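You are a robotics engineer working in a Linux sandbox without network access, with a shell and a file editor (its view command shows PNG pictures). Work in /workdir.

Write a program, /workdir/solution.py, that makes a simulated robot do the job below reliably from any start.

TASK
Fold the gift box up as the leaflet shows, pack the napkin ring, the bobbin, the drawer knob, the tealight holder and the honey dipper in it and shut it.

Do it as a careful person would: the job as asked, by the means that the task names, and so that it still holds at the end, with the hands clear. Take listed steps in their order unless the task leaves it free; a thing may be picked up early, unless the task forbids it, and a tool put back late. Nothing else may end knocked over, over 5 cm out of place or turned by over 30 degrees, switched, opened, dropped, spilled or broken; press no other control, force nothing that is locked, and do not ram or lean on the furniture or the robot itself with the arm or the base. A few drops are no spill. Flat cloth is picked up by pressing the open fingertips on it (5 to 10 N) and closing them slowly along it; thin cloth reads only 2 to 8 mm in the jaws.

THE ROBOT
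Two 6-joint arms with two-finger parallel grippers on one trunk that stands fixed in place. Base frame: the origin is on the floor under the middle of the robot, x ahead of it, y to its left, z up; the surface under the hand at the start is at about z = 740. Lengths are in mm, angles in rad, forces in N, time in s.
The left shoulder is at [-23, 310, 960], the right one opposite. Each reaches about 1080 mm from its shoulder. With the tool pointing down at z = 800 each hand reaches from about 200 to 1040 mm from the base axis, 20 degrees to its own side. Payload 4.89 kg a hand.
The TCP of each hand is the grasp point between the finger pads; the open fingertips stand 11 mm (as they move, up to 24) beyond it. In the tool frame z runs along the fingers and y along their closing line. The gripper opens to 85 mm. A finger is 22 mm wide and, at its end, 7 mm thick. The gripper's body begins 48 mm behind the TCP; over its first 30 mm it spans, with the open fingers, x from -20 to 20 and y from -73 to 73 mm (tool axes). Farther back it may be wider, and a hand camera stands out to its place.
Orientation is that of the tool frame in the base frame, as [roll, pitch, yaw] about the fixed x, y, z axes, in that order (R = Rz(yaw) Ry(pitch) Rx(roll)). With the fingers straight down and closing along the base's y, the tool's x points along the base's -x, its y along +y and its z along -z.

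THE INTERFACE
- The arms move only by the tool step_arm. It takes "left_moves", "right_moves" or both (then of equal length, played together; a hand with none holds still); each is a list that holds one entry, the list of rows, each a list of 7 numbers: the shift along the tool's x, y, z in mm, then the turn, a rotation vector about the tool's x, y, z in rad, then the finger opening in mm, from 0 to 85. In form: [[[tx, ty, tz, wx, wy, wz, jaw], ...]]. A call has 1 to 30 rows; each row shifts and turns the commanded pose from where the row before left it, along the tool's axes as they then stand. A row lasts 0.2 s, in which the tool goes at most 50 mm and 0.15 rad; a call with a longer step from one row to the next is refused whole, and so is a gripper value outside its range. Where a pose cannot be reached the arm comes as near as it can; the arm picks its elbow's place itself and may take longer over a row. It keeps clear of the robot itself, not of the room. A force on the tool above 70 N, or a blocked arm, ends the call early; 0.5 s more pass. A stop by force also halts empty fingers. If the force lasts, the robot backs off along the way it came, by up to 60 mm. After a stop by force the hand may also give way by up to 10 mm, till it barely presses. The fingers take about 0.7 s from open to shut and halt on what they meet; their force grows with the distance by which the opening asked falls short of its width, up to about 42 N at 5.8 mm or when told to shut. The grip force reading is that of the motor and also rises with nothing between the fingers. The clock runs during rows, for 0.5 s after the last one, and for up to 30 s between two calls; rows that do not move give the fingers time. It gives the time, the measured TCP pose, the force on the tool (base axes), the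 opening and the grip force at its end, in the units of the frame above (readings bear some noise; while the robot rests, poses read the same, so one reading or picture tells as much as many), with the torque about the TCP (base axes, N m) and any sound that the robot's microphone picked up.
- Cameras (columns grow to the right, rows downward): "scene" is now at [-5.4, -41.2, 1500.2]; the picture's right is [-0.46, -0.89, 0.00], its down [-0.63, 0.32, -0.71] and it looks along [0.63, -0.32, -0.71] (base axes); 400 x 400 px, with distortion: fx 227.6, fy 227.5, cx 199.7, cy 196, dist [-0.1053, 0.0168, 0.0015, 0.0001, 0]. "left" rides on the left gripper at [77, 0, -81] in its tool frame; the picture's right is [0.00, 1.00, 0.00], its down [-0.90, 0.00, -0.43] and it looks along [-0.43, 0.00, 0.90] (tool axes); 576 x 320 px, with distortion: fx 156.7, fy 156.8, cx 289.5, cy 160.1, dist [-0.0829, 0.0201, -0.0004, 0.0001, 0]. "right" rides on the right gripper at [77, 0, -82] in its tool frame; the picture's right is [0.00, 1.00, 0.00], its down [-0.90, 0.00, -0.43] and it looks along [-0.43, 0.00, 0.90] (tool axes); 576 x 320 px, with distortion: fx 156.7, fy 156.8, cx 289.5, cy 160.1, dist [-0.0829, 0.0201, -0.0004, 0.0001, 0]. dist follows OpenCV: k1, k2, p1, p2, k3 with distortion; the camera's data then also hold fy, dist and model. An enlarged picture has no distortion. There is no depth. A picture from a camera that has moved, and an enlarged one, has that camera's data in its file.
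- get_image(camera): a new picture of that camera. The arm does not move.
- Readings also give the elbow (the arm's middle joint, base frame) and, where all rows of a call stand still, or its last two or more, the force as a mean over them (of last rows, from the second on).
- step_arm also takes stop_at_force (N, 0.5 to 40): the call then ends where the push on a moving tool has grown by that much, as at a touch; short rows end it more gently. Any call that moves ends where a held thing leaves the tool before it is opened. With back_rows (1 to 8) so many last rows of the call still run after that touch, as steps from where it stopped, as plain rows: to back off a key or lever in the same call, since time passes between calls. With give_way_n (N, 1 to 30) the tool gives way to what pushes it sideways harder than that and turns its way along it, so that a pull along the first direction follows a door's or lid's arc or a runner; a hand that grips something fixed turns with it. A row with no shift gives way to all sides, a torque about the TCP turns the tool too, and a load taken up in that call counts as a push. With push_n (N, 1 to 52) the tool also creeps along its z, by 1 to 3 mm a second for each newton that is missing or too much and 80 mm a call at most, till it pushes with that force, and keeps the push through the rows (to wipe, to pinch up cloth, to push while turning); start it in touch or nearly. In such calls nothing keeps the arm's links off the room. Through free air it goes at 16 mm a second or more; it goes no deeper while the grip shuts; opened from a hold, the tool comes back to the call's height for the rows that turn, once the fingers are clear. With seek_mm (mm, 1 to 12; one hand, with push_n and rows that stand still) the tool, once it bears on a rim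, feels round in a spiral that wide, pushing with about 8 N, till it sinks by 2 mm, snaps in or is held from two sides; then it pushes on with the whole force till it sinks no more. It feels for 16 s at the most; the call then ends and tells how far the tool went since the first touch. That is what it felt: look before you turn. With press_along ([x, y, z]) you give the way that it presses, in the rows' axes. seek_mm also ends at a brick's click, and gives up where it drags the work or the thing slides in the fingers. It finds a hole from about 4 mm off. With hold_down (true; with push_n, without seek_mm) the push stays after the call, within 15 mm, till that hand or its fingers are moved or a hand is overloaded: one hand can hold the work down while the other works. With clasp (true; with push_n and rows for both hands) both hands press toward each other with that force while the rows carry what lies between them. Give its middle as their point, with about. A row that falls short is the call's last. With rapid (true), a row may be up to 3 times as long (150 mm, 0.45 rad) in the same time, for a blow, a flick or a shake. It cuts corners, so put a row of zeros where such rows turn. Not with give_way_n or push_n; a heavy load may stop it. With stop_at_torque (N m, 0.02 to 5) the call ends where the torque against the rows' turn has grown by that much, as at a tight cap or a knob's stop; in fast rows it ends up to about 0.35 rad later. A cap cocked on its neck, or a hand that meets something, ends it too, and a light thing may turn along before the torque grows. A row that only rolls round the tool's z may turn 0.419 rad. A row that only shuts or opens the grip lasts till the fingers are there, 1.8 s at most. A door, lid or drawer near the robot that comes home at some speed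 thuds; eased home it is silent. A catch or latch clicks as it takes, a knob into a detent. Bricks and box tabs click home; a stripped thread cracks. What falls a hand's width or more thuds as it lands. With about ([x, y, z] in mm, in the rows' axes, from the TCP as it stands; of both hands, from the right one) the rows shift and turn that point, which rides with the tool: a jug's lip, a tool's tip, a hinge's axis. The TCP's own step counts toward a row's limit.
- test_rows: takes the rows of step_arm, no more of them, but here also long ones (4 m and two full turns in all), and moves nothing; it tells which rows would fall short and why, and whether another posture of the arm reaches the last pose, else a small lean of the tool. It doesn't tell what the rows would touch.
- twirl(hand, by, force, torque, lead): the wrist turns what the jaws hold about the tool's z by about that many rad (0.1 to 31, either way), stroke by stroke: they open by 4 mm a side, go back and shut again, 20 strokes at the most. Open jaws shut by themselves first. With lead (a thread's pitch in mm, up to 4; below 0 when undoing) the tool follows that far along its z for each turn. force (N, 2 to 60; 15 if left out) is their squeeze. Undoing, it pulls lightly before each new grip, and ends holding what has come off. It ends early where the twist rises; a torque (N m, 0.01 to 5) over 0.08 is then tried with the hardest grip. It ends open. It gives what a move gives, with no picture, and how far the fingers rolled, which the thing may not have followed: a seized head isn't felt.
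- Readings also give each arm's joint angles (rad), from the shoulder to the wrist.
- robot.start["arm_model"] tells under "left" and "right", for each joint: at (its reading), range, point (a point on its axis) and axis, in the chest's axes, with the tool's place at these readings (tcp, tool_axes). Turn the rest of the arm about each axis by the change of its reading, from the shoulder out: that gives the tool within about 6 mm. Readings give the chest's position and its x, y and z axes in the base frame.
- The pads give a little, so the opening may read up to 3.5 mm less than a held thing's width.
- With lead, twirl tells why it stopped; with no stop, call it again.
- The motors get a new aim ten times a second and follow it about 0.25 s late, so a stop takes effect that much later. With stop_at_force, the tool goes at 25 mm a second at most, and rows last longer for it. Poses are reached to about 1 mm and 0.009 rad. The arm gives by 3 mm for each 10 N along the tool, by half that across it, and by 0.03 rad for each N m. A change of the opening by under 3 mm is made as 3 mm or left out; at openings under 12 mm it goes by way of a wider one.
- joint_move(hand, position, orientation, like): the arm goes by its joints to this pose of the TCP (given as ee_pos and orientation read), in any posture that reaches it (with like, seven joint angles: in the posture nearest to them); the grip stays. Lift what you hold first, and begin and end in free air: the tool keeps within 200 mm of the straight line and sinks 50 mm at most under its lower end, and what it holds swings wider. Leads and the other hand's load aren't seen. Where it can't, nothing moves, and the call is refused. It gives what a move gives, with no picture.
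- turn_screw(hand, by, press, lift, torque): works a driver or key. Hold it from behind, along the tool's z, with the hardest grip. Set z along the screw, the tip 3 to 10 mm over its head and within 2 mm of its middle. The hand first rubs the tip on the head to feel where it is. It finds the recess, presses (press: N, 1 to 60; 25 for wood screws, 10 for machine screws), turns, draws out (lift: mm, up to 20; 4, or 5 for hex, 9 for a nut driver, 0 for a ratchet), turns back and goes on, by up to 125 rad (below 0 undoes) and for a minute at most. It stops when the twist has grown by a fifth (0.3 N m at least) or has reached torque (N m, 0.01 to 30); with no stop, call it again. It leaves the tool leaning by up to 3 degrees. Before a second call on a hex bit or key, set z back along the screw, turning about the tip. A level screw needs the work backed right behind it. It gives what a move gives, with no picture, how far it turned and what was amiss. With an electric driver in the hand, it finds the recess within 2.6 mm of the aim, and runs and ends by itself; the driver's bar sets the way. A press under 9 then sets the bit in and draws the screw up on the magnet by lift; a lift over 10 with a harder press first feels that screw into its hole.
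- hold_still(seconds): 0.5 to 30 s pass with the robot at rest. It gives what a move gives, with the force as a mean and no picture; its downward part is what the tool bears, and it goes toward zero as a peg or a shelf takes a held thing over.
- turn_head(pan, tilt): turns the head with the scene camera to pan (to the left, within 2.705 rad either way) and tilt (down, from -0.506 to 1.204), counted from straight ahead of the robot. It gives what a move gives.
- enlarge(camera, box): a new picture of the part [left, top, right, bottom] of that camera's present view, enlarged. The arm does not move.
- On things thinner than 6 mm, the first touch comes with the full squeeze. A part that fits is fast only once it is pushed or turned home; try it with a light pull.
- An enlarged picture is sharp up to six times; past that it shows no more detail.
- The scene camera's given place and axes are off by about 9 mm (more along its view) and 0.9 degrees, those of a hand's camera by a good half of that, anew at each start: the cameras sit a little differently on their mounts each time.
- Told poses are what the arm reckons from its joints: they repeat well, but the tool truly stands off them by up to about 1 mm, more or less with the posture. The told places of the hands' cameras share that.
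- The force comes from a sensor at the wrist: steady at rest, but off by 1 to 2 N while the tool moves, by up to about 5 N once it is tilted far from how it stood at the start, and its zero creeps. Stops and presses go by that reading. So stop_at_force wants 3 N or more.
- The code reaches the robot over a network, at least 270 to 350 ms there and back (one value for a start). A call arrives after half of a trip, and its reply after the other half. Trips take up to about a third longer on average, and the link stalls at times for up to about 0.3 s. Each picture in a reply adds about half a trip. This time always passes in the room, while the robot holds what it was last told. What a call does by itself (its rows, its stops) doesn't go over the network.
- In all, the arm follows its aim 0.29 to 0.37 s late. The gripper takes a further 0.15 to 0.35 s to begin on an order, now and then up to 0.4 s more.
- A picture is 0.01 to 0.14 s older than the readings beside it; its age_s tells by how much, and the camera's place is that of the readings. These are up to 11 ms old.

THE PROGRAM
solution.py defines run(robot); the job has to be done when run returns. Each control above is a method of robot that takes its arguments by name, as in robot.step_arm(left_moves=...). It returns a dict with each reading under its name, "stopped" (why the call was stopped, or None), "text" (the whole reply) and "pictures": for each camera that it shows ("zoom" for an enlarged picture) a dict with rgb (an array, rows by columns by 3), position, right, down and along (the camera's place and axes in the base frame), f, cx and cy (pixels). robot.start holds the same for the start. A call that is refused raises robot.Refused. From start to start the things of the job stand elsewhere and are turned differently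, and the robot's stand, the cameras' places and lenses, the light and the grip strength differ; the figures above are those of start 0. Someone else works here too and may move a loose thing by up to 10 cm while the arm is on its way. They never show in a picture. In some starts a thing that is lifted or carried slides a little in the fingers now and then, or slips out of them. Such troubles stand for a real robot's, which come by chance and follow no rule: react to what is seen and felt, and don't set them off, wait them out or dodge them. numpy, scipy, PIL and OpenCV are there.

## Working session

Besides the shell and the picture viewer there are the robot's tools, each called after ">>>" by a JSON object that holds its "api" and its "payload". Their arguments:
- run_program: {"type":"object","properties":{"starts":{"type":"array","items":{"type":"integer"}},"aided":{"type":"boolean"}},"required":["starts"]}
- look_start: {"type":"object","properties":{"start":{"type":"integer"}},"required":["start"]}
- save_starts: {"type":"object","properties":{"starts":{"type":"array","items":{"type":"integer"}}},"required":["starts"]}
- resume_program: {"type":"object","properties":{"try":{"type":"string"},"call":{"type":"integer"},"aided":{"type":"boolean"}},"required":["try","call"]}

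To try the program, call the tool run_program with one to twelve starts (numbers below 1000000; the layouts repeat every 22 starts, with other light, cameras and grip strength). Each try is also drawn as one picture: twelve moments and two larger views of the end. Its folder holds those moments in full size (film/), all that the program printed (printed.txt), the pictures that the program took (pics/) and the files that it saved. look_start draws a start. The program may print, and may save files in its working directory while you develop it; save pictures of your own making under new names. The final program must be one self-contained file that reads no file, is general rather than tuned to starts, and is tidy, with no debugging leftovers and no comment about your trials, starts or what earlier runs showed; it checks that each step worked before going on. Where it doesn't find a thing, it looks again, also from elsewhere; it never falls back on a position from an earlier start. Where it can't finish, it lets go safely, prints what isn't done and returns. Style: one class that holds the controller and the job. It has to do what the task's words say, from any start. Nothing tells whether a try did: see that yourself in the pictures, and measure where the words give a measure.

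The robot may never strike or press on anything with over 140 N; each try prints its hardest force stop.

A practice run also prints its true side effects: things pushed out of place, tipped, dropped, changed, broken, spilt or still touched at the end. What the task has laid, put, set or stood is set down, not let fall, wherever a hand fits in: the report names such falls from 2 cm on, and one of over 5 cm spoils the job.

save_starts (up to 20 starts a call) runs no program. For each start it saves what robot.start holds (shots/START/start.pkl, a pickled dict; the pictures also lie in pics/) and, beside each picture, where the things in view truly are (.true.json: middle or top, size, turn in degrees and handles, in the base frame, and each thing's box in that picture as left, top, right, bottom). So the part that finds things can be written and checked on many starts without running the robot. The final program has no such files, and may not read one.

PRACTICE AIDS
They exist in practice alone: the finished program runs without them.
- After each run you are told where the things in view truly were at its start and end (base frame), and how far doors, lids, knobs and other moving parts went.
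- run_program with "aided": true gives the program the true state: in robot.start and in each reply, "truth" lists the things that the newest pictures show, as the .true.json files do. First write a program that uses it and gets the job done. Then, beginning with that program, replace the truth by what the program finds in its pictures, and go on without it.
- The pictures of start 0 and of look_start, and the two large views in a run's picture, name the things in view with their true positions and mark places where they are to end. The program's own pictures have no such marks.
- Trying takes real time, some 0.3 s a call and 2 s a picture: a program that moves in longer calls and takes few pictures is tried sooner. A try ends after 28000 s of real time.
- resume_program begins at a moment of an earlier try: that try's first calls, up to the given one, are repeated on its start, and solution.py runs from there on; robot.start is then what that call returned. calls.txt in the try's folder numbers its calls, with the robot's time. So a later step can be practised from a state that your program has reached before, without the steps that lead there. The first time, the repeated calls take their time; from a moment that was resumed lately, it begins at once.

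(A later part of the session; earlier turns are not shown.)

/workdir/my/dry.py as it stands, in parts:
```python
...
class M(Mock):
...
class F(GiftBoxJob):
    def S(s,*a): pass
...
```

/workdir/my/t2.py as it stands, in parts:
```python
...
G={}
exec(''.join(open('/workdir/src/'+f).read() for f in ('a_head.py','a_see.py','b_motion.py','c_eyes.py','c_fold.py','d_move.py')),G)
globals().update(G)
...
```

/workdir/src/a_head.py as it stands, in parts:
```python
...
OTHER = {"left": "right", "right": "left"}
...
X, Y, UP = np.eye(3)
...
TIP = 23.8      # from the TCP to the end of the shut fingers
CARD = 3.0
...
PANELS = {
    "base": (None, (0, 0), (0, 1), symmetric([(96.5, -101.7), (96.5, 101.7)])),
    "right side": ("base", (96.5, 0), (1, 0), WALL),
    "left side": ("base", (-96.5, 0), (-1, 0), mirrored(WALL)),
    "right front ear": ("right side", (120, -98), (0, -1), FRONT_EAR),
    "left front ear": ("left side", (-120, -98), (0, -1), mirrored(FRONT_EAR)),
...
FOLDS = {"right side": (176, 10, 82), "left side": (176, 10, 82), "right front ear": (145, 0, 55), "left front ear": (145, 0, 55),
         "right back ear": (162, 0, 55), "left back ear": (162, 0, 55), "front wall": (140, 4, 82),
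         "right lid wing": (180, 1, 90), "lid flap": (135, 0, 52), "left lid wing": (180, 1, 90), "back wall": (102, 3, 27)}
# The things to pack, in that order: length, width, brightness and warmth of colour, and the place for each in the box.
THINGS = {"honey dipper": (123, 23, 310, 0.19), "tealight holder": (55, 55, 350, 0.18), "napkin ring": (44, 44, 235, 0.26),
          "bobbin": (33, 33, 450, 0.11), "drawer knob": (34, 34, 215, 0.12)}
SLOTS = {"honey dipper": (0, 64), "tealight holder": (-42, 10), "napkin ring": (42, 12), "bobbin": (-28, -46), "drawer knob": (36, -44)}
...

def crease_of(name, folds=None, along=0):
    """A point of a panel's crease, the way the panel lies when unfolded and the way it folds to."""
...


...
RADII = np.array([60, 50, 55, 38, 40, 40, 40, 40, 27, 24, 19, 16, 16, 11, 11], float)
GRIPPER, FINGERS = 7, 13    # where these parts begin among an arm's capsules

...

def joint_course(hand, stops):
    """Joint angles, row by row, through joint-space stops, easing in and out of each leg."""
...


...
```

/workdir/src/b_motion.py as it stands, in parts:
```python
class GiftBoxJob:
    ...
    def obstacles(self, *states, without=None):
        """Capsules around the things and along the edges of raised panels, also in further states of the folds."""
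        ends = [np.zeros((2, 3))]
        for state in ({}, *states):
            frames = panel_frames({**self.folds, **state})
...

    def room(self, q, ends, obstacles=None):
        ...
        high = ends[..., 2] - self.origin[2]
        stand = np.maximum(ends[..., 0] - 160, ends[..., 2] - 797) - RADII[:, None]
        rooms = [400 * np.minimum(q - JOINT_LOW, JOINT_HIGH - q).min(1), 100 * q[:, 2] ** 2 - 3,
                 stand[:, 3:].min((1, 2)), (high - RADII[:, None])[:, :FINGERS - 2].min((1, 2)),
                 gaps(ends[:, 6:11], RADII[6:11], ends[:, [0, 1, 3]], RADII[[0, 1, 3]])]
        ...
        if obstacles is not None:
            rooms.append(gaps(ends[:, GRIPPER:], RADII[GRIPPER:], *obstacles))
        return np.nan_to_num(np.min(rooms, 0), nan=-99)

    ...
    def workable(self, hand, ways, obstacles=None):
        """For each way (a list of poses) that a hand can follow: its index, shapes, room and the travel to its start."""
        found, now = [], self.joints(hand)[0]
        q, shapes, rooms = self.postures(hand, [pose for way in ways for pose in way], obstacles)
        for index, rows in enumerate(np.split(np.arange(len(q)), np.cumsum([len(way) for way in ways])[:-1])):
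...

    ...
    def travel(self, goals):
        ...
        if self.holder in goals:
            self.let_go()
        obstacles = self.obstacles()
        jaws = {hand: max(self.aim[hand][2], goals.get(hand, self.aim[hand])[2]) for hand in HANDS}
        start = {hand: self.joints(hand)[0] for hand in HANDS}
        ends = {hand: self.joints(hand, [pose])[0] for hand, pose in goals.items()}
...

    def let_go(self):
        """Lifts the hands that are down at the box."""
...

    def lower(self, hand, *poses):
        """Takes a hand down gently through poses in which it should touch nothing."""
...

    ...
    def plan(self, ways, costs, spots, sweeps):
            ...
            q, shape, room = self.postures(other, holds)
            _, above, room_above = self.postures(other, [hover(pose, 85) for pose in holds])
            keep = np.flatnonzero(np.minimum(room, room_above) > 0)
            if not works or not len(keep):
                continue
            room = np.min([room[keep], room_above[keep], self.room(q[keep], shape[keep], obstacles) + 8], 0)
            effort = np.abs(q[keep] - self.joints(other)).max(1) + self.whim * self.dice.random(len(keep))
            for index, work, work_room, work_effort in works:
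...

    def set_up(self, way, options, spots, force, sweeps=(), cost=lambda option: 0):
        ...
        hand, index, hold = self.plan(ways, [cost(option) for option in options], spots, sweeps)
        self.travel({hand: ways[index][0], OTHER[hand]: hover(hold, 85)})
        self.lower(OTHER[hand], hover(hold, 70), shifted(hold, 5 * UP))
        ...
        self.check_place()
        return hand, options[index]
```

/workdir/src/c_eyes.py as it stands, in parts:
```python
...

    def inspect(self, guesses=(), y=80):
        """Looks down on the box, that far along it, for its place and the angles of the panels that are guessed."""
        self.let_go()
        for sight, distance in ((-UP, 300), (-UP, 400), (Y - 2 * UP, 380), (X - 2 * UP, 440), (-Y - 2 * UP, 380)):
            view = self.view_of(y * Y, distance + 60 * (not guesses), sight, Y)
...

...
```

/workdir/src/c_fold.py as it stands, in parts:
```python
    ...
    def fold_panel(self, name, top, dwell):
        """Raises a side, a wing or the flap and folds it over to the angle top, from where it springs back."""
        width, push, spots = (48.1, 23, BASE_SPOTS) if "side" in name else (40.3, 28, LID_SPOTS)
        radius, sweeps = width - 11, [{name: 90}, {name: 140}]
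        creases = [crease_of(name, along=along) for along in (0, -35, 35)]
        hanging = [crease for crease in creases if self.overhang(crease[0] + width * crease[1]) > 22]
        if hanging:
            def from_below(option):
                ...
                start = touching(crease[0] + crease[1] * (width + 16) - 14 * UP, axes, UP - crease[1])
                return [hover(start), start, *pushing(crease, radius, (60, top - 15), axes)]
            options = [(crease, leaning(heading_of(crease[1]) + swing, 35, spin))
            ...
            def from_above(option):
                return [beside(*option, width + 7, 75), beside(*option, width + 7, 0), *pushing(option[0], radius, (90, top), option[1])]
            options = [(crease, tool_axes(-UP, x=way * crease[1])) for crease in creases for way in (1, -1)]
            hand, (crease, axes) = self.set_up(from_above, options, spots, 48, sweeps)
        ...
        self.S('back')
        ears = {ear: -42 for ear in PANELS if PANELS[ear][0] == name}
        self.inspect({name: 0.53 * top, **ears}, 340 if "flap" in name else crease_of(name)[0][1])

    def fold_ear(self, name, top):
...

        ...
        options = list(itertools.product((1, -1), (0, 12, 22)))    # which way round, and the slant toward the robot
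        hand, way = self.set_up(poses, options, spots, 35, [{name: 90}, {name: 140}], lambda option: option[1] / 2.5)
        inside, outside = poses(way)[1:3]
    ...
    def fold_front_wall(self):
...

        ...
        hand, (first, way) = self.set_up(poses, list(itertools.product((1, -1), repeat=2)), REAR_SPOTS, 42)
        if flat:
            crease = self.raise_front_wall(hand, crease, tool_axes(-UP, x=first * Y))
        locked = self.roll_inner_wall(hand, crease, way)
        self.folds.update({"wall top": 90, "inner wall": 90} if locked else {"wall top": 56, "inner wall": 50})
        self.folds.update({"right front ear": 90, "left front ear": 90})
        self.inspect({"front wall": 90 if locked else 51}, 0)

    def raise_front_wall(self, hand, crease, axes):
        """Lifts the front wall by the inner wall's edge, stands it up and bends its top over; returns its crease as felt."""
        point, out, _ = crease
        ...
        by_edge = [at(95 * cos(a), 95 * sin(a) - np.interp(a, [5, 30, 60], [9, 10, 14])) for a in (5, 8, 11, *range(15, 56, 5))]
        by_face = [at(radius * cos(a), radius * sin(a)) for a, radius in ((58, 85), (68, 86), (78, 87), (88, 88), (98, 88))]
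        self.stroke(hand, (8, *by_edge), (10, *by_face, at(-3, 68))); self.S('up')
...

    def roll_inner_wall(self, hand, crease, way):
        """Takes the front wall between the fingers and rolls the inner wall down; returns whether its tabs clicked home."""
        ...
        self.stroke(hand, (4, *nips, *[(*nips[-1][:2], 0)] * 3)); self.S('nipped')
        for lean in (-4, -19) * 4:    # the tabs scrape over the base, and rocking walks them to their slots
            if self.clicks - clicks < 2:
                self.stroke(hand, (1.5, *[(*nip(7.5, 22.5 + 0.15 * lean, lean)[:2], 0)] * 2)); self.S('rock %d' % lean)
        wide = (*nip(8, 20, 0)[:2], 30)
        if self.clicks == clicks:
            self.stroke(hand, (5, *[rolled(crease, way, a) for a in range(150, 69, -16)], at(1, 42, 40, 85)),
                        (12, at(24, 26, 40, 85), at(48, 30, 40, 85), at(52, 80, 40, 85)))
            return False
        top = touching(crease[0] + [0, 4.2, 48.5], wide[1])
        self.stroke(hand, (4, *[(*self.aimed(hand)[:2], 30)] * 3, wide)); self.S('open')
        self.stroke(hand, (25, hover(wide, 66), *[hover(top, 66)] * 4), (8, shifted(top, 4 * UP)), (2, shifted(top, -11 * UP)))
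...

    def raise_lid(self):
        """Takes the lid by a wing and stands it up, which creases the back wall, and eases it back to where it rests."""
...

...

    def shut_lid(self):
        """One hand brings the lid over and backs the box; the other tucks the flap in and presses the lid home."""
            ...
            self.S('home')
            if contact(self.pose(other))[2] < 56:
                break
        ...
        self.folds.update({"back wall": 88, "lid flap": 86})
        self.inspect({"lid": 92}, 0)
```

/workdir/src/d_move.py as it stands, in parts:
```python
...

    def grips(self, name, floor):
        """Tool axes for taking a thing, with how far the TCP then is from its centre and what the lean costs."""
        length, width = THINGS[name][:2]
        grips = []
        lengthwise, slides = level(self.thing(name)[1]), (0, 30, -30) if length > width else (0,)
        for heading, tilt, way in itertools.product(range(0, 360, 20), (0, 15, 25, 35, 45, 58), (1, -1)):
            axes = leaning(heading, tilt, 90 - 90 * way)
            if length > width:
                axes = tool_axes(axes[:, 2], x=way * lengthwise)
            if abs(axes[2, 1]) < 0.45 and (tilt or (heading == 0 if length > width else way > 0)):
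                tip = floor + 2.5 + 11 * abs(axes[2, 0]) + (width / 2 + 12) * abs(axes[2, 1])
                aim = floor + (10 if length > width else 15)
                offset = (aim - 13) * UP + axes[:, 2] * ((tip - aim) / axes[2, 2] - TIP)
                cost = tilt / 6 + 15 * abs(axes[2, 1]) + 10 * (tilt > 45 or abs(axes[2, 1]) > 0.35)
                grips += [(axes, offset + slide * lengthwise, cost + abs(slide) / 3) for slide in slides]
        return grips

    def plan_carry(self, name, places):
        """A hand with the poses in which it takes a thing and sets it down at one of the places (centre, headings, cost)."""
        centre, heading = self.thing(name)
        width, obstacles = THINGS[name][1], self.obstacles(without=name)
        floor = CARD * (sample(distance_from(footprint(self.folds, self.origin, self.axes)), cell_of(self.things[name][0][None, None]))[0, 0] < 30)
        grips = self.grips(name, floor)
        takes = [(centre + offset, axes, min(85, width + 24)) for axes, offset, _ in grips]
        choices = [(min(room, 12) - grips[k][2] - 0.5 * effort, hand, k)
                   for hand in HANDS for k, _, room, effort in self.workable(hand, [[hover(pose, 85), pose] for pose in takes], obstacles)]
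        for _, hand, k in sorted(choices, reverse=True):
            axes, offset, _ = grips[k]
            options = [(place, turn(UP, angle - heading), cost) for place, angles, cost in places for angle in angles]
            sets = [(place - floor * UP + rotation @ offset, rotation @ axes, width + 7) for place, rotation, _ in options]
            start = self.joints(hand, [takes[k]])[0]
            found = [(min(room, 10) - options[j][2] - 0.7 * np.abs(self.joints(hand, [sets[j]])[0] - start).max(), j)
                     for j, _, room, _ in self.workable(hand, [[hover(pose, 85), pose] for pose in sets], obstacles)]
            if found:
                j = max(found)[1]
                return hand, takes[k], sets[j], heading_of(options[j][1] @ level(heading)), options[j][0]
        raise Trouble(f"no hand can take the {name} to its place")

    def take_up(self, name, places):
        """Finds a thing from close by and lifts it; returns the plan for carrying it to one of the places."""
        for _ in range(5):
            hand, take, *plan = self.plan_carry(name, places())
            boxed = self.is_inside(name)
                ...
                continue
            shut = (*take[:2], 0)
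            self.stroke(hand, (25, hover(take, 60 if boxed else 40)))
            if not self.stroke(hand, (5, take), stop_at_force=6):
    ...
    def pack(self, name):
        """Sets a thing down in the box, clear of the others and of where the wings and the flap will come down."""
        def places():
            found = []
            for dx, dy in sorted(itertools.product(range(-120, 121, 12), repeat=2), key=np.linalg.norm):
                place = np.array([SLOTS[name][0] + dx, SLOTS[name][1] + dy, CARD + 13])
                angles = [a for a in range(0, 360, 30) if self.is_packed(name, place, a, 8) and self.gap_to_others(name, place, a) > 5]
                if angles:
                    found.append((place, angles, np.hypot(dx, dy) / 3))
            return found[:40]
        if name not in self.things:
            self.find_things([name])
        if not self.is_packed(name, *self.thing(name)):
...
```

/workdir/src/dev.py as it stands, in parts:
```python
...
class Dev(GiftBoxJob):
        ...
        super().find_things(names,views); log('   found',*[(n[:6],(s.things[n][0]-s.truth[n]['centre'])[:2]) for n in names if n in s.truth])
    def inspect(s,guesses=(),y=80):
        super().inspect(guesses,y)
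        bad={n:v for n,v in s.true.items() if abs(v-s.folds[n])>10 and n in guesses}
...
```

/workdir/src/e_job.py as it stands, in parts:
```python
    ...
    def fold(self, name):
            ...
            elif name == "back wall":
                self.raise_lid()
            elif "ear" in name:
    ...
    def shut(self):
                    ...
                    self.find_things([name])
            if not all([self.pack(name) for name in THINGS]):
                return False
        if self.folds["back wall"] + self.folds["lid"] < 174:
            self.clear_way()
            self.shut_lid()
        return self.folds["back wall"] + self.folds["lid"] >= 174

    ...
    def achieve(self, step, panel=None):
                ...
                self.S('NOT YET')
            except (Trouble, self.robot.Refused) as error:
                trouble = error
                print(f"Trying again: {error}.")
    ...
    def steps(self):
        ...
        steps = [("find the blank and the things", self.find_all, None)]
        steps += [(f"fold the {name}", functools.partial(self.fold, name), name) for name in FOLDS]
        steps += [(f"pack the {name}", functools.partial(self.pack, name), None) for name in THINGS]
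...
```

View /workdir/my/a.png

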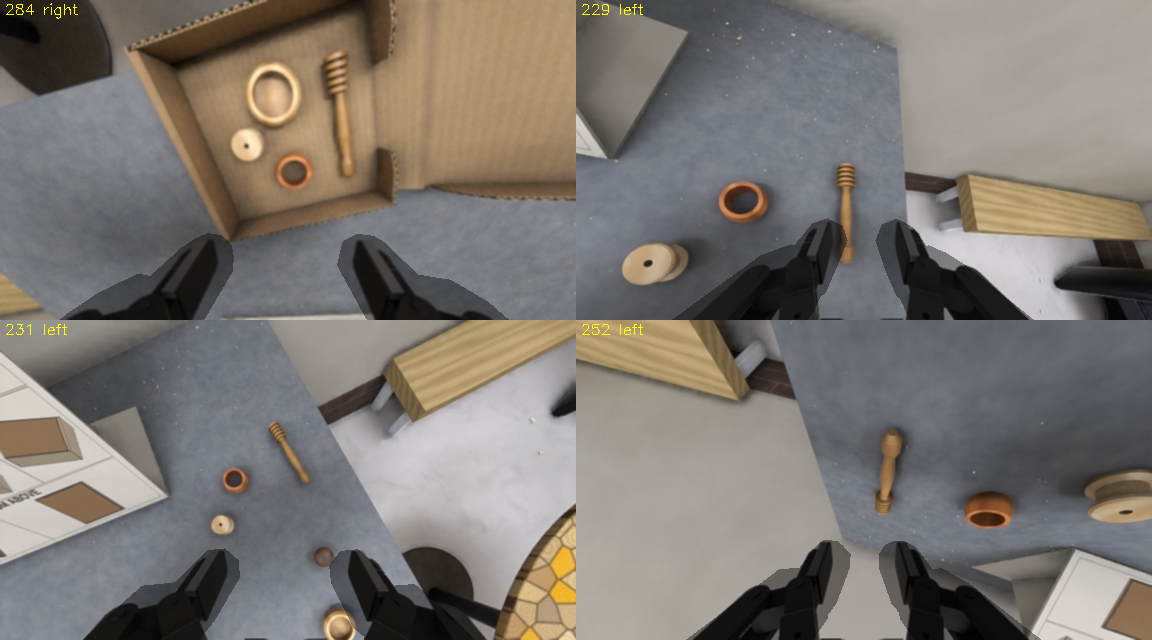

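```bash
cd /workdir/src; mkdir -p old/v074; cp *.py old/v074/; cat > /tmp/e.py <<'E'
from ed import *
# ---- geometry
sub('a_head.py','"base": (None, (0, 0), (0, 1),','"base": (None, (0, 101.7), (0, -1),')
sub('a_head.py','''"front wall": (140, 4, 82),
         "right lid wing": (180, 1, 90), "lid flap": (135, 0, 52), "left lid wing": (180, 1, 90), "back wall": (102, 3, 27)}''',
'''"front wall": (140, 4, 82), "back wall": (102, 3, 27),
         "right lid wing": (180, 1, 90), "lid flap": (135, 0, 52), "left lid wing": (180, 1, 90)}''')
sub('a_head.py','''def crease_of(''','''def with_lid(pose, angle):
    """A pose over the flat lid, moved along with the point under it as the lid rises by that angle."""
    return shifted(pose, max(0, contact(pose)[1] - 101.7) * (sin(angle) * UP + (cos(angle) - 1) * Y))


def crease_of(''')
sub('a_head.py','GRIPPER, FINGERS = 7, 13    # where these parts begin among an arm\'s capsules','FINGERS = 13    # where the fingers begin among an arm\'s capsules')
sub('a_head.py','''def joint_course''','''def joint_course''')
# ---- motion
sub('b_motion.py','along the edges of raised panels, also in further states of the folds.','along the edges of raised panels, as they stand or in other states of the folds.')
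sub('b_motion.py','for state in ({}, *states):','for state in states or [{}]:')
sub('b_motion.py','gaps(ends[:, GRIPPER:], RADII[GRIPPER:], *obstacles)','gaps(ends[:, 1:], RADII[1:], *obstacles)')
sub('b_motion.py','''        found, now = [], self.joints(hand)[0]
''','''        if not ways:
            return []
        found, now = [], self.joints(hand)[0]
''')
between('b_motion.py','    def let_go(self):','    def lower(','''    def clear_of(self, pose):
        """The pose lifted clear of the box's walls and, beyond them, of the sloping lid."""
        return hover(pose, 85 + 280 * sin(min(self.folds["back wall"], 35)) * (contact(pose)[1] > 130))

    def let_go(self):
        """Lifts the hands that are down at the box."""
        for hand in sorted(HANDS, key=lambda hand: hand == self.holder):
            if self.clear_of(self.pose(hand))[0][2] > self.pose(hand)[0][2] + 15:
                self.resync(hand)
                self.stroke(hand, (30, self.clear_of(self.aimed(hand))))
                self.resync(hand)

''')
sub('b_motion.py','''            _, above, room_above = self.postures(other, [hover(pose, 85) for pose in holds])
''','''            _, above, room_above = self.postures(other, [with_lid(hover(pose, 85), self.folds["back wall"]) for pose in holds])
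''')
sub('b_motion.py','''            room = np.min([room[keep], room_above[keep], self.room(q[keep], shape[keep], obstacles) + 8], 0)
''','''            room = np.min([room[keep], room_above[keep], gaps(shape[keep], RADII, *obstacles) + 8, gaps(above[keep], RADII, *self.obstacles())], 0)
''')
between('b_motion.py','        self.travel({hand: ways[index][0], OTHER[hand]: hover(hold, 85)})','        return hand, options[index]','''        slope = self.folds["back wall"]
        self.travel({hand: ways[index][0], OTHER[hand]: with_lid(hover(hold, 85), slope)})
        self.check_place()
        self.lower(OTHER[hand], *[with_lid(shifted(hold, 5 * UP), angle) for angle in np.linspace(slope, 0, 4)])
        self.press(OTHER[hand], force)
        self.S('held')
''')
# ---- folds
sub('c_fold.py','''        width, push, spots = (48.1, 23, BASE_SPOTS) if "side" in name else (40.3, 28, LID_SPOTS)
        radius, sweeps = width - 11, [{name: 90}, {name: 140}]
''','''        width, push, spots = (48.1, 23, BASE_SPOTS) if "side" in name else (40.3, 28, LID_SPOTS)
        rocked = max(0, self.folds["back wall"] - 10)    # the base rocks up while the lid is pressed flat
        radius, sweeps = width - 11, [{"base": rocked, "back wall": rocked, name: angle} for angle in (self.folds[name], 90, 140)]
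''')
sub('c_fold.py','return [hover(start), start, *pushing','return [self.clear_of(start), start, *pushing')
sub('c_fold.py','''                return [beside(*option, width + 7, 75), beside(*option, width + 7, 0), *pushing(option[0], radius, (90, top), option[1])]
''','''                start = beside(*option, width + 7, 0)
                return [self.clear_of(start), start, *pushing(option[0], radius, (90, top), option[1])]
''')
sub('c_fold.py','''        ears = {ear: -42 for ear in PANELS if PANELS[ear][0] == name}
        self.inspect({name: 0.53 * top, **ears}, 340 if "flap" in name else crease_of(name)[0][1])
''','''        others = {ear: -42 for ear in PANELS if PANELS[ear][0] == name} or {"back wall": self.folds["back wall"]}
        self.inspect({name: 0.53 * top, **others}, crease_of(name)[0][1])
''')
sub('c_fold.py','[{name: 90}, {name: 140}], lambda','[{}, {name: 90}, {name: 140}], lambda')
between('c_fold.py','        if flat:\n            crease = self.raise_front_wall','    def raise_front_wall','''        if flat:
            crease = self.raise_front_wall(hand, crease, tool_axes(-UP, x=first * Y))
        if crease and self.roll_inner_wall(hand, crease, way):
            self.folds.update({"front wall": 90, "wall top": 90, "inner wall": 90, "right front ear": 90, "left front ear": 90})
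        self.inspect({"front wall": self.folds["front wall"]}, 0)

''')
sub('c_fold.py','stands it up and bends its top over; returns its crease as felt.','stands it up and bends its top over; returns its crease as felt if that worked.')
between('c_fold.py','        by_face = [at(radius','    def roll_inner_wall','''        by_face = [at(radius * cos(a), radius * sin(a)) for a, radius in ((58, 85), (68, 86), (78, 87), (88, 88))]
        self.stroke(hand, (8, *by_edge), (10, *by_face)); self.S('up')
        self.stroke(hand, (5, *[at(2 - 41 * sin(a), 47.8 + 41 * cos(a)) for a in (15, 30, 45, 60, 73, 85)])); self.S('over')
        for back in (3.5, 7, 1):    # the ears must lie flat against the wall, or the inner wall lands on them
            self.stroke(hand, (2, at(back - 41, 51.4))); self.S('back')
            down = [at(back - 22 - radius * sin(a), 47.8 + radius * cos(a)) for a, radius in ((95, 20), (110, 21), (125, 22), (140, 23))]
            self.stroke(hand, (3, *down), stop_at_force=26)
            bent = self.pose(hand)[0][2] < 45 + TIP
            if bent:
                self.S('down')
                self.call("hold_still", seconds=4)
                break
            self.S('stopped')
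        self.stroke(hand, (14, at(-40, 50), at(-20, 70), at(10, 90), at(50, 115))); self.S('off')
        self.folds.update({"front wall": 52, "wall top": 57 if bent else 24, "inner wall": 28})
        return (point - out, out, UP) if bent else None

''')
sub('c_fold.py','''        for lean in (-4, -19) * 4:    # the tabs scrape over the base, and rocking walks them to their slots
            if self.clicks - clicks < 2:
                self.stroke(hand, (1.5, *[(*nip(7.5, 22.5 + 0.15 * lean, lean)[:2], 0)] * 2)); self.S('rock %d' % lean)
''','''        for high, lean in itertools.product((22.5, 22.5, 18, 14, 10), (-4, -19)):    # rocking walks the tabs over the base into their slots
            if self.clicks - clicks < 2:
                self.stroke(hand, (1.5, *[(*nip(7.5, high + 0.15 * lean, lean)[:2], 0)] * 2)); self.S('rock %d' % lean)
''')
sub('c_fold.py','''at(48, 30, 40, 85), at(52, 80, 40, 85)))
            return False
''','''at(48, 30, 40, 85), at(52, 80, 40, 85)))
            self.folds["inner wall"] = 50
            return False
''')
between('c_fold.py','    def raise_lid(self):','    def shut_lid','''    def raise_lid(self, top, dwell):
        """Takes the lid by a wing and stands it up, which creases the back wall, and eases it back to where it rests."""
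        def pinch(option, angle, jaw, back=0):
            name, way, slant = option
            side, bend = np.sign(PANELS[name][1][0]), 12 * min(1, abs(angle - first) / 25)
            rotation, shift = panel_frames({name: max(self.folds[name], 40), "back wall": angle - bend, "lid": bend})[name]
            axes = rotation @ tool_axes(-side * cos(slant) * X - sin(slant) * Y, y=way * UP)
            return rotation @ [side * 124, min(290, 370 - 1.5 * slant), CARD / 2] + shift - back * axes[:, 2], axes, jaw

        def poses(option):
            return [pinch(option, first, wide, 70), *[pinch(option, a, 30) for a in np.linspace(first, top, 4)], pinch(option, 46, wide, 70)]
        first, wide = self.folds["back wall"], 80 if self.folds["left lid wing"] < 60 else 30
        wings = [name for name in ("right lid wing", "left lid wing")
                 if self.folds[name] > 60 or first > 10 or self.overhang(crease_of(name)[0] + 40 * crease_of(name)[1]) > 28]
        options = list(itertools.product(wings, (1, -1), range(-30, 61, 15)))
        sweeps = [{}, {"back wall": 50}, {"back wall": 90, "lid": 12}]
        hand, option = self.set_up(poses, options, FRONT_SPOTS, 25, sweeps, lambda option: abs(option[2] - 15) / 10)
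        at = functools.partial(pinch, option)
        self.stroke(hand, (20, at(first, wide), at(first, 0), at(first, 0))); self.S('pinched')
        self.stroke(hand, (30, *[at(a, 0) for a in (first + 4, *np.arange(first + 10, top - 6, 8), top - 6, top)])); self.S('up')
        self.call("hold_still", seconds=dwell)
        self.stroke(hand, (30, *[at(a, 0) for a in range(top - 8, 45, -8)], at(46, wide), at(46, wide), at(46, wide, 70))); self.S('off')
        self.inspect({"back wall": 34}, 0)

''')
sub('e_job.py','self.raise_lid()','self.raise_lid(top, dwell)')
sub('e_job.py','for name in FOLDS]','for name in (*FOLDS, "back wall")]')
sub('e_job.py','''            if not all([self.pack(name) for name in THINGS]):
                return False
''','''            if not all([self.pack(name) for name in THINGS]):
                return False
            self.inspect({"back wall": self.folds["back wall"]}, 0)
            if not self.fold("back wall"):
                return False
''')
sub('e_job.py','except (Trouble, self.robot.Refused) as error:\n                trouble','except (Trouble, ValueError, self.robot.Refused) as error:\n                trouble')
sub('c_fold.py','if contact(self.pose(other))[2] < 56:','if contact(self.pose(other))[2] < 53.5:')
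sub('c_fold.py','''        self.inspect({"lid": 92}, 0)''','''        self.inspect({"lid": 92}, 0, X - 0.8 * UP)''')
sub('c_eyes.py','''    def inspect(self, guesses=(), y=80):
        """Looks down on the box, that far along it, for its place and the angles of the panels that are guessed."""
        self.let_go()
        for sight, distance in ((-UP, 300), (-UP, 400),''','''    def inspect(self, guesses=(), y=80, first_sight=-UP):
        """Looks at the box, that far along it, for its place and the angles of the panels that are guessed."""
        self.let_go()
        for sight, distance in ((first_sight, 300), (-UP, 400),''')
sub('dev.py','''    def inspect(s,guesses=(),y=80):
        super().inspect(guesses,y)''','''    def inspect(s,guesses=(),*a):
        super().inspect(guesses,*a)''')
# ---- things
between('d_move.py','    def grips(self','    def take_up','''    def grips(self, name, floor):
        """Poses for taking a thing, each with its cost and the heading that the closing fingers give to the thing."""
        (length, width, *_), (centre, lying) = THINGS[name], self.thing(name)
        grips, long = [], length > width
        twists = [twist for twist in (20, -20, 40, -40) if long and self.gap_to_others(name, centre, lying + twist) > 0]
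        for heading, tilt, way, twist in itertools.product(range(0, 360, 20), (0, 15, 25, 35, 45, 58), (1, -1), (0, *twists)):
            axes = leaning(heading, tilt, 90 - 90 * way)
            if long:
                axes = tool_axes(axes[:, 2], x=way * level(lying + twist))
            if abs(axes[2, 1]) < 0.13 and (tilt or (heading == 0 if long else way > 0)):
                jaw = min(85, width + 24 + 0.9 * abs(twist))
                tip, aim = floor + 2.5 + 11 * abs(axes[2, 0]) + jaw / 2 * abs(axes[2, 1]), floor + (10 if long else 15)
                place = centre + (aim - 13) * UP + axes[:, 2] * ((tip - aim) / axes[2, 2] - TIP)
                cost = tilt / 6 + 10 * (tilt > 45) + 30 * abs(axes[2, 1]) + abs(twist) / 3
                grips += [((place + slide * level(lying), axes, jaw), cost + abs(slide) / 3, lying + twist) for slide in (0, 25, -25)[:1 + 2 * long]]
        return grips

    def plan_carry(self, name, places):
        """A hand with the poses in which it takes a thing and sets it down at one of the places (centre, headings, cost)."""
        (centre, lying), width, obstacles = self.thing(name), THINGS[name][1], self.obstacles(without=name)
        floor = CARD * (sample(distance_from(footprint(self.folds, self.origin, self.axes)), cell_of(self.things[name][0][None, None]))[0, 0] < 30)
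        grips = self.grips(name, floor)
        choices = [(min(room, 12) - grips[k][1] - 0.5 * effort, hand, k)
                   for hand in HANDS for k, _, room, effort in self.workable(hand, [[hover(grip[0], 85), grip[0]] for grip in grips], obstacles)]
        for _, hand, k in sorted(choices, reverse=True)[:40]:
            take, _, heading = grips[k]
            slide = (contact(take) - centre) @ level(lying) * (heading != lying)
            offset = take[0] - centre + slide * (level(heading) - level(lying))
            options = [(place, turn(UP, angle - heading), cost) for place, angles, cost in places for angle in angles]
            sets = [(place - floor * UP + rotation @ offset, rotation @ take[1], width + 7) for place, rotation, _ in options]
            start = self.joints(hand, [take])[0]
            found = [(min(room, 10) - options[j][2] - 0.7 * np.abs(self.joints(hand, [sets[j]])[0] - start).max(), j)
                     for j, _, room, _ in self.workable(hand, [[hover(pose, 85), pose] for pose in sets], obstacles)]
            if found:
                j = max(found)[1]
                return hand, take, sets[j], heading_of(options[j][1] @ level(heading)), options[j][0]
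        raise Trouble(f"no hand can take the {name} to its place")

''')
between('d_move.py','        for _ in range(5):\n            hand, take','            shut = (','''        sure = self.is_inside(name)
        for _ in range(5):
            hand, take, *plan = self.plan_carry(name, places())
            self.travel({hand: hover(take, 85), OTHER[hand]: self.resting(OTHER[hand])})
            before, moved = self.things[name][0], self.refind(name, [self.look(hand)]) if not sure else 0
            self.S('refind %s %.1f %s' % (name, moved, self.note))
            if moved == np.inf:    # the fingers may have hidden it
                self.find_things([name])
                sure = np.linalg.norm(self.things[name][0] - before) < 6
            if moved > 4:
                continue
''')
sub('d_move.py','hover(take, 60 if boxed else 40)','hover(take, 60 if self.is_inside(name) else 40)')
sub('d_move.py','''            self.let_go()
            self.find_things([name])
        raise''','''            self.let_go()
            self.find_things([name])
            sure = self.is_inside(name)
        raise''')
between('d_move.py','        def places():\n            found = []\n            for dx','        if name not in self.things:','''        def places():
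            found, waiting = [], [other for other in THINGS if other != name and not (other in self.things and self.is_inside(other))]
            for x, y in itertools.product(np.arange(-66, 67, 6), repeat=2):
                place = np.array([x, y, CARD + 13])
                angles = [a for a in range(0, 360, 30) if self.is_packed(name, place, a, 4) and self.gap_to_others(name, place, a) > 3]
                crowding = [(THINGS[name][1] + THINGS[other][1]) / 2 + 12 - np.linalg.norm(place[:2] - SLOTS[other]) for other in waiting]
                if angles:
                    found.append((place, angles, np.linalg.norm(place[:2] - SLOTS[name]) / 2 + np.maximum(crowding, 0).sum()))
            return sorted(found, key=lambda place: place[2])[:50]
''')
E
python3 /tmp/e.py; cat ed.py; cat ../my/dry.py; cat mock.py
```

```text
def sub(f,a,b,n=1):
    s=open(f).read(); assert s.count(a)>=1,(f,a); open(f,'w').write(s.replace(a,b) if n==0 else s.replace(a,b,n))
def between(f,a,b,new):
    s=open(f).read(); i=s.index(a); j=s.index(b,i) if b else len(s); open(f,'w').write(s[:i]+new+s[j:])
"""Dry run of the whole fold on a kinematic stand-in."""
import os,sys,time,builtins,traceback; os.chdir('/tmp')
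exec(''.join(open('/workdir/src/%s.py'%f).read() for f in ('a_head','a_see','b_motion','c_eyes','c_fold','d_move','e_job')))
exec(open('/workdir/src/mock.py').read())
class M(Mock):
    def hold_still(s,seconds): s.t+=seconds; return s.rep()
    def step_arm(s,left_moves=None,right_moves=None,**k):
        n=len((left_moves or right_moves)[0]); t=s.t
        for i in range(n):
            r=Mock.step_arm(s,left_moves and [left_moves[0][i:i+1]],right_moves and [right_moves[0][i:i+1]],**k)
            sh=[arm_shape(h,joints_for(h,[s.p[h]]),s.p[h][2])[2] for h in HANDS]
            s.worst=min(s.worst,gaps(sh[0],RADII,sh[1],RADII)[0])
            if r['stopped']: break
        s.t=t+.2*n+.9; return r
class F(GiftBoxJob):
    def S(s,*a): pass
    def look(s,c): return {'camera':c}
    def fit_box(s,*a,**k): return True
    def scan_fold(s,v,n): return s.folds[n]
    def prise(s,hand,crease,width,axes,push):
        at=functools.partial(beside,crease,axes); s.stroke(hand,(30,at(width+7,12),at(width+4,1))); return crease
    def roll_inner_wall(s,*a):
        st=s.stroke
        def stroke(*a,**k):
            if len(a[1])==3 and a[1][0]==1.5: s.clicks+=2
            return st(*a,**k)
        s.stroke=stroke
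        try: return super().roll_inner_wall(*a)
        finally: del s.stroke
def feas(h0,off,x,y,yaw,steps=None):
    s=F(M()); E=turn(UP,h0); s.edge=(E[:,0],off); s.origin=E@[off+x,y,740]; s.axes=turn(UP,h0+yaw)
    G=GRID@E[:2,:2]-[off,0]; m=(G[...,0]>400)&(G[...,1]>-330)&(G[...,1]<110); s.clutter=distance_from(m)-distance_from(~m)
    S=[(k,lambda n=n:s.fold_panel(n,176,0),{n:95}) for k,n in (('RS','right side'),('LS','left side'))]
    S+=[(k,lambda n=n:s.fold_ear(n,FOLDS[n][0]),{n:80}) for k,n in (('RF','right front ear'),('LF','left front ear'),('RB','right back ear'),('LB','left back ear'))]
    S+=[('FW',s.fold_front_wall,{'front wall':90,'wall top':90,'inner wall':90})]
    S+=[(k,lambda n=n,t=t:s.fold_panel(n,t,0),{n:a}) for k,n,t,a in (('RW','right lid wing',180,95),('FL','lid flap',135,63),('LW','left lid wing',180,95))]
    S+=[('UP',s.raise_lid,{'back wall':34}),('SH',s.shut_lid,{}),('END',lambda:(s.release(),s.travel({h:s.resting(h) for h in HANDS})),{})]
    o=[]; s.inspect()
    for k,f,u in S:
        if steps is None or k in steps:
            s.robot.worst=99; s.note=0; t=time.process_time()
            try: f(); o.append('%s%2.0f/%2.0f'%(k,s.note,s.robot.worst)+('(%.0fs)'%(time.process_time()-t) if time.process_time()-t>4 else ''))
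            except (Trouble,AssertionError) as e:
                o.append('%s%2.0f[%s]'%(k,s.note,str(e)[:22])); s.holder=None
                for h in HANDS: s.robot.p[h]=list(s.to_base(s.resting(h)))
                s.reading=s.robot.rep(); s.aim={h:s.base_pose(h) for h in HANDS}
        s.folds.update(u)
    return ' '.join(o)
if __name__=='__main__':
    for a in eval(sys.argv[1]):
        t=time.time(); print(a,feas(*a),'%.0fs'%(time.time()-t),flush=True)
class Mock:
    """Kinematic stand-in for the robot."""
    class Refused(Exception): pass
    def __init__(s,poses=None):
        D=tool_axes(-UP,y=Y)
        s.p=poses or {'left':[np.array([470.,0,1010]),D,85.],'right':[np.array([534.,-582,1018]),D,85.]}
        s.t=0; s.F={h:np.zeros(3) for h in HANDS}; s.start=s.rep(); s.calls=0; s.worst=99
    def rep(s,stopped=None):
        r=dict(time_s=round(s.t,1),stopped=stopped,text='',pictures={},truth=[])
        for h in HANDS:
            r[h+'_ee_pos']=list(s.p[h][0]); r[h+'_orientation']=list(Rotation.from_matrix(s.p[h][1]).as_euler('xyz')); r[h+'_opening']=s.p[h][2]; r[h+'_wrist_force']=list(s.F[h]); r[h+'_finger_force']=0
        return r
    def step_arm(s,left_moves=None,right_moves=None,rapid=False,push_n=None,stop_at_force=None,**k):
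        s.calls+=1; n=0
        for h,m in(('left',left_moves),('right',right_moves)):
            if not m: continue
            n=len(m[0]); assert 1<=n<=30
            s.F[h]=UP*(push_n or 0)
            for r in m[0]:
                assert np.linalg.norm(r[:3])<=(150 if rapid else 50) and np.linalg.norm(r[3:6])<=(.45 if rapid else .15),(r,rapid)
                assert 0<=r[6]<=85
                p,R,_=s.p[h]; s.p[h]=[p+R@r[:3],R@Rotation.from_rotvec(r[3:6]).as_matrix(),r[6]]
                q=joints_for(h,[s.p[h]])[0]
                assert np.all(q>JOINT_LOW)&np.all(q<JOINT_HIGH),(h,q,s.p[h][0])
                if stop_at_force and s.p[h][0][2]<740+TIP: s.t+=2; return s.rep('the force on the tool changed')
        s.t+=n*.2+.9; return s.rep()
    def get_image(s,camera): s.t+=.4; return s.rep()
    enlarge=NoneTraceback (most recent call last):
  File "/tmp/e.py", line 1, in <module>
    from ed import *
ModuleNotFoundError: No module named 'ed'
```

```bash
cd /workdir/src; PYTHONPATH=. python3 /tmp/e.py && python3 - <<'E'
from ed import *
between('d_move.py','        choices = [(min(room, 12) - grips[k][1]','            take, _, heading','''        ways, choices = [[hover(grip[0], 85), grip[0]] for grip in grips], []
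        for hand in HANDS:
            scores = [(min(room, 12) - grips[k][1] - 0.5 * effort, hand, k) for k, _, room, effort in self.workable(hand, ways, obstacles)]
            choices += sorted(scores)[-30:]
        for _, hand, k in sorted(choices, reverse=True):
''')
sub('../my/dry.py',"""    S+=[(k,lambda n=n,t=t""","""    S+=[('UP',lambda:s.raise_lid(102,3),{'back wall':34})]
    S+=[(k,lambda n=n,t=t""")
sub('../my/dry.py',"""S+=[('UP',s.raise_lid,{'back wall':34}),""","""S+=[('LO',lambda:0,{'back wall':18}),('UP2',lambda:s.raise_lid(102,3),{'back wall':34}),""")
E
cd ../my; timeout 550 python3 dry.py "[(0,465,88,-135,0),(45,520,88,-234,0),(45,622,88,-234,0)]"
```

```text
(0, 465, 88, -135, 0) RS24/37 LS24/28 RF24/35 LF24/50 RB24/45 LB24/30 FW24/44 UP 0[the two hands find no ] RW24/41 FL24/54 LW24/27 LO 0/99 UP223/27 SH 0/52 END 0/99 24s
(45, 520, 88, -234, 0) RS24/56 LS24/32 RF24/31 LF24/41 RB24/45 LB24/33 FW24/50 UP 0[the two hands find no ] RW24/41 FL24/54 LW24/30 LO 0/99 UP224/29 SH 0/67 END 0/99 17s
(45, 622, 88, -234, 0) RS24/36 LS24/32 RF24/31 LF24/47 RB24/45 LB20/26 FW14/29 UP 3/ 9 RW24/35 FL24/42 LW24/28 LO 0/99 UP224/29 SH 0/34 END 0/99 13s/workdir/my/dry.py:10: UserWarning: Gimbal lock detected. Setting third angle to zero since it is not possible to uniquely determine all angles.
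  r=Mock.step_arm(s,left_moves and [left_moves[0][i:i+1]],right_moves and [right_moves[0][i:i+1]],**k)
```

```bash
cd /workdir/my; cat > t13.py <<'E'
exec(open('/workdir/my/dry.py').read().split("def feas")[0])
def mk(h0,off,x,y,yaw):
    s=F(M()); E=turn(UP,h0); s.edge=(E[:,0],off); s.origin=E@[off+x,y,740]; s.axes=turn(UP,h0+yaw)
    G=GRID@E[:2,:2]-[off,0]; m=(G[...,0]>400)&(G[...,1]>-330)&(G[...,1]<110); s.clutter=distance_from(m)-distance_from(~m)
    s.folds.update({n:90 for n in PANELS if 'ear' in n or 'side' in n or n in('front wall','wall top','inner wall')})
    return s
def pinch(option, angle, jaw, back=0):
    b, way, slant, y = option
    name='left lid wing'; side, bend = -1, 12 * min(1, abs(angle) / 25)
    rotation, shift = panel_frames({name: b, "back wall": angle - bend, "lid": bend})[name]
    axes = rotation @ tool_axes(-side * cos(slant) * X - sin(slant) * Y, y=way * UP)
    return rotation @ [side * 124, y, CARD / 2] + shift - back * axes[:, 2], axes, jaw
if __name__=='__main__':
  for a in [(0,465,88,-135,0),(45,520,88,-234,0),(45,622,88,-234,0)]:
    s=mk(*a); print(a)
    for hand in HANDS:
        for b in (20,40,55,70):
            row=[]
            for slant in range(-60,61,15):
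                best=None
                for way in (1,-1):
                  for y in (220,290):
                    o=(b,way,slant,y); P=[pinch(o,0,80,50)]+[pinch(o,t,30) for t in (0,34,68,102)]+[pinch(o,46,80,50)]
                    q,sh,r=s.postures(hand,P); j=np.nan_to_num(np.abs(np.diff(q,axis=0))).max()
                    c=(r.min() if j<2 else -98,r.argmin())
                    best=max(best,c) if best else c
                row.append('%4.0f@%d'%best)
            print(hand[0],b,*row)
E
python3 t13.py
```

```text
(0, 465, 88, -135, 0)
l 20 -107@4  -98@4  -98@4  -98@5  -98@0  -64@0  -98@1  -98@1  -64@1
l 40  -97@4  -64@4  -84@4  -98@4  -98@4   -8@1   -2@0   -3@1  -12@1
l 55  -98@4  -71@4  -63@4  -98@4  -98@4   17@4   27@4   20@1    9@1
l 70  -98@4  -98@4  -98@4  -98@4  -38@4   21@4   39@4   40@1   22@1
r 20  -98@5  -98@5  -98@4  -98@4  -98@0  -31@1  -31@1  -35@1  -39@1
r 40  -98@4  -98@4  -98@4  -98@4  -98@4  -40@4    4@1   -3@1  -12@1
r 55  -98@4  -98@4  -98@4  -98@4  -98@4  -21@4   29@1   20@1    9@1
r 70  -98@4  -98@4  -98@4  -98@4  -98@4  -19@4   45@4   40@1   22@1
(45, 520, 88, -234, 0)
l 20  -93@4  -50@4  -31@1  -29@1  -56@1  -98@1  -98@1  -98@0  -98@2
l 40  -97@4  -64@4  -16@4  -18@4   -6@2  -55@1  -98@0  -99@0  -98@0
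l 55 -103@4  -71@4  -25@4   -8@4    6@4  -62@0  -98@1  -99@0  -99@0
l 70  -98@4  -77@4  -32@4    5@4   15@4  -48@0  -98@1  -98@1  -99@0
r 20  -98@5  -98@4  -80@4  -51@1  -57@0  -87@0  -88@0  -82@1  -46@1
r 40  -98@4  -98@4  -81@4  -44@4   -0@1    4@1    2@0   -3@1  -17@1
r 55  -98@4  -98@4  -78@4  -31@4    3@4    3@4   29@1   11@1  -16@1
r 70  -98@3  -98@4  -98@4  -98@4  -98@4  -89@4   11@4   17@1  -99@0
(45, 622, 88, -234, 0)
l 20 -103@4  -68@4  -98@4  -98@3  -98@4  -98@0  -98@1  -98@2  -98@1
l 40  -97@4  -64@4  -28@4  -26@4  -28@3  -98@0  -98@0  -98@1  -95@0
l 55 -103@4  -71@4  -25@4  -22@4   -9@4  -26@0  -98@1  -98@1  -50@1
l 70  -98@4  -77@4  -32@4   -9@4    0@4   12@4  -40@0  -56@1  -11@1
r 20  -98@2  -98@4  -80@4  -51@1  -47@1  -48@1  -63@0  -78@0  -48@1
r 40  -98@2  -98@5  -82@4  -44@4    3@4    1@1    1@1   -3@1  -99@0
r 55  -98@2  -98@3  -98@4  -34@4    1@4   19@4   29@1   11@1  -99@0
r 70  -98@2  -98@3  -98@3  -98@4  -98@4  -78@4   14@4  -99@0  -99@0
```

```bash
cd /workdir/src; python3 - <<'E'
from ed import *
sub('b_motion.py','''        stand = np.maximum(ends[..., 0] - 160, ends[..., 2] - 797) - RADII[:, None]
''','''        stand = np.maximum(ends[..., 0] - 160, ends[..., 2] - 797) - RADII[:, None]
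        table = high if self.edge is None else np.clip(self.edge[1] - 10 - ends @ self.edge[0], high, high + 25)
''')
sub('b_motion.py','(high - RADII[:, None])[:, :FINGERS - 2]','(table - RADII[:, None])[:, :FINGERS - 2]')
sub('c_fold.py','range(-30, 61, 15)))','(0, 15, 30, 45, 60)))')
sub('c_fold.py','abs(option[2] - 15) / 10','abs(option[2] - 30) / 10')
E
grep -n 'table' b_motion.py | head; cd ../my; timeout 550 python3 dry.py "[(0,465,88,-135,0),(45,520,88,-234,0),(45,572,88,-234,0),(45,622,88,-234,0)]" 2>&1 | grep -v -i 'gimbal\|Mock'
```

```text
4:    """The controller of both arms, what it knows of the table, and the job."""
122:        """How far each posture stays from joint stops, the arm itself, its stand, the table and what is on it."""
125:        table = high if self.edge is None else np.clip(self.edge[1] - 10 - ends @ self.edge[0], high, high + 25)
127:                 stand[:, 3:].min((1, 2)), (table - RADII[:, None])[:, :FINGERS - 2].min((1, 2)),
(0, 465, 88, -135, 0) RS24/37 LS24/43 RF24/40 LF24/50 RB24/45 LB24/30 FW24/44 UP12/29 RW24/41 FL24/54 LW24/66 LO 0/99 UP223/27 SH 0/52 END 0/99 24s
(45, 520, 88, -234, 0) RS24/56 LS24/29 RF24/31 LF24/41 RB24/45 LB24/33 FW24/50 UP 0[the two hands find no ] RW24/41 FL24/54 LW24/18 LO 0/99 UP224/29 SH 0/67 END 0/99 18s
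(45, 572, 88, -234, 0) RS24/48 LS24/51 RF24/31 LF24/41 RB24/45 LB20/26 FW19/29 UP 0[the two hands find no ] RW24/43 FL24/54 LW24/43 LO 0/99 UP224/29 SH 0/55 END 0/99 16s
(45, 622, 88, -234, 0) RS24/36 LS24/51 RF24/31 LF24/47 RB24/45 LB20/26 FW14/29 UP 7/17 RW24/45 FL24/63 LW24/53 LO 0/99 UP224/29 SH 0/34 END 0/99 14s
```

```bash
cd /workdir/my; cat > t14.py <<'E'
exec(open('/workdir/my/t13.py').read().split("if __name__")[0])
for a in [(45,520,88,-234,0),(45,572,88,-234,0),(45,622,88,-234,0),(0,465,88,-135,0)]:
    s=mk(*a); print(a)
    for b in (30,45,60):
        row=[]
        for slant in (-15,0,15,30,45):
          for y in (220,290):
            W=[[pinch(o,0,80,50)]+[pinch(o,t,30) for t in (0,34,68,102)]+[pinch(o,46,80,50)] for o in [(b,way,slant,y) for way in (1,-1)]]
            w=''.join(h[0] for h in HANDS if s.workable(h,W))
            try: r=s.plan(W,[0,0],FRONT_SPOTS,[{}, {"back wall": 50}, {"back wall": 90, "lid": 12}]); row.append('%s%2.0f'%(r[0][0],s.note))
            except Trouble: row.append('%-3s'%('-'+w))
          row.append('|')
        print(b,*row,flush=True)
E
timeout 500 python3 t14.py
```

```text
(45, 520, 88, -234, 0)
30 -   -   | -   -   | -   -   | -   -   | -   -   |
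45 -   -   | -   r 0 | r 0 -r  | -r  -r  | -r  -   |
60 -   -   | l 4 -   | -   -   | -r  -r  | -r  -   |
(45, 572, 88, -234, 0)
30 -   -   | -   -   | -   -   | -   -   | -   -   |
45 -   -   | -   r 7 | r 8 -r  | r 1 -r  | -r  -r  |
60 -   -   | -l  r 6 | -   -   | r 7 -r  | -r  -   |
(45, 622, 88, -234, 0)
30 -   -   | -   -   | -   -   | -   -   | -   -   |
45 -   -   | -   r12 | r12 r12 | r14 -r  | r 6 -   |
60 -   -   | -   r12 | -   -   | r12 -r  | r 1 -   |
(0, 465, 88, -135, 0)
30 -   -   | -   -   | -   -   | -   -r  | -r  -r  |
45 -   -   | -   -   | l 9 l10 | l19 l 7 | l13 l15 |
60 -   -   | -   -   | l21 l21 | l24 l24 | l24 l24 |
```

```bash
cd /workdir/my; cat > t15.py <<'E'
exec(open('/workdir/my/t13.py').read().split("if __name__")[0])
for a in [(45,520,88,-300,0),(45,520,88,-270,0),(45,520,88,-200,0),(45,520,88,-160,0),(45,520,70,-234,0),(45,520,88,-234,0)]:
    s=mk(*a); print(a)
    spots=FRONT_SPOTS
    if a[2:4]==(88,-234): spots=list(itertools.product((-50,0,50),(-55,-15,30))); HOLDING+=[leaning(*angles) for angles in itertools.product(range(0, 360, 20), (10,55), (0, 35, -35, 90, -90, 180))]
    for b in (45,60):
        row=[]
        for slant in (0,15,30,45):
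          for y in (220,290):
            W=[[pinch(o,0,80,50)]+[pinch(o,t,30) for t in (0,34,68,102)]+[pinch(o,46,80,50)] for o in [(b,way,slant,y) for way in (1,-1)]]
            w=''.join(h[0] for h in HANDS if s.workable(h,W))
            try: r=s.plan(W,[0,0],spots,[{}, {"back wall": 50}, {"back wall": 90, "lid": 12}]); row.append('%s%2.0f'%(r[0][0],s.note))
            except Trouble: row.append('%-3s'%('-'+w))
          row.append('|')
        print(b,*row,flush=True)
E
timeout 500 python3 t15.py
```

```text
(45, 520, 88, -300, 0)
45 -   r18 | r14 -r  | r 8 -r  | r 2 -r  |
60 -   -   | -l  -   | r10 -r  | r 8 -r  |
(45, 520, 88, -270, 0)
45 -   r14 | r11 -r  | r 3 -r  | -r  -r  |
60 l 4 -   | -   -   | r 8 -r  | -r  -r  |
(45, 520, 88, -200, 0)
45 -   -r  | -r  -r  | -r  -   | -r  -   |
60 -   -r  | -   -   | -r  -r  | -r  -   |
(45, 520, 88, -160, 0)
45 -   -   | -r  -   | -r  -   | -   -   |
60 -   -r  | -r  -r  | -r  -   | -   -   |
(45, 520, 70, -234, 0)
45 l 1 r 1 | -r  -r  | -r  -r  | -r  -   |
60 l 6 -   | -   -   | -r  -r  | -r  -   |
(45, 520, 88, -234, 0)
45 -   r 4 | r 3 -r  | -r  -r  | -r  -   |
60 l 4 -   | -   -   | -r  -r  | -r  -   |
```

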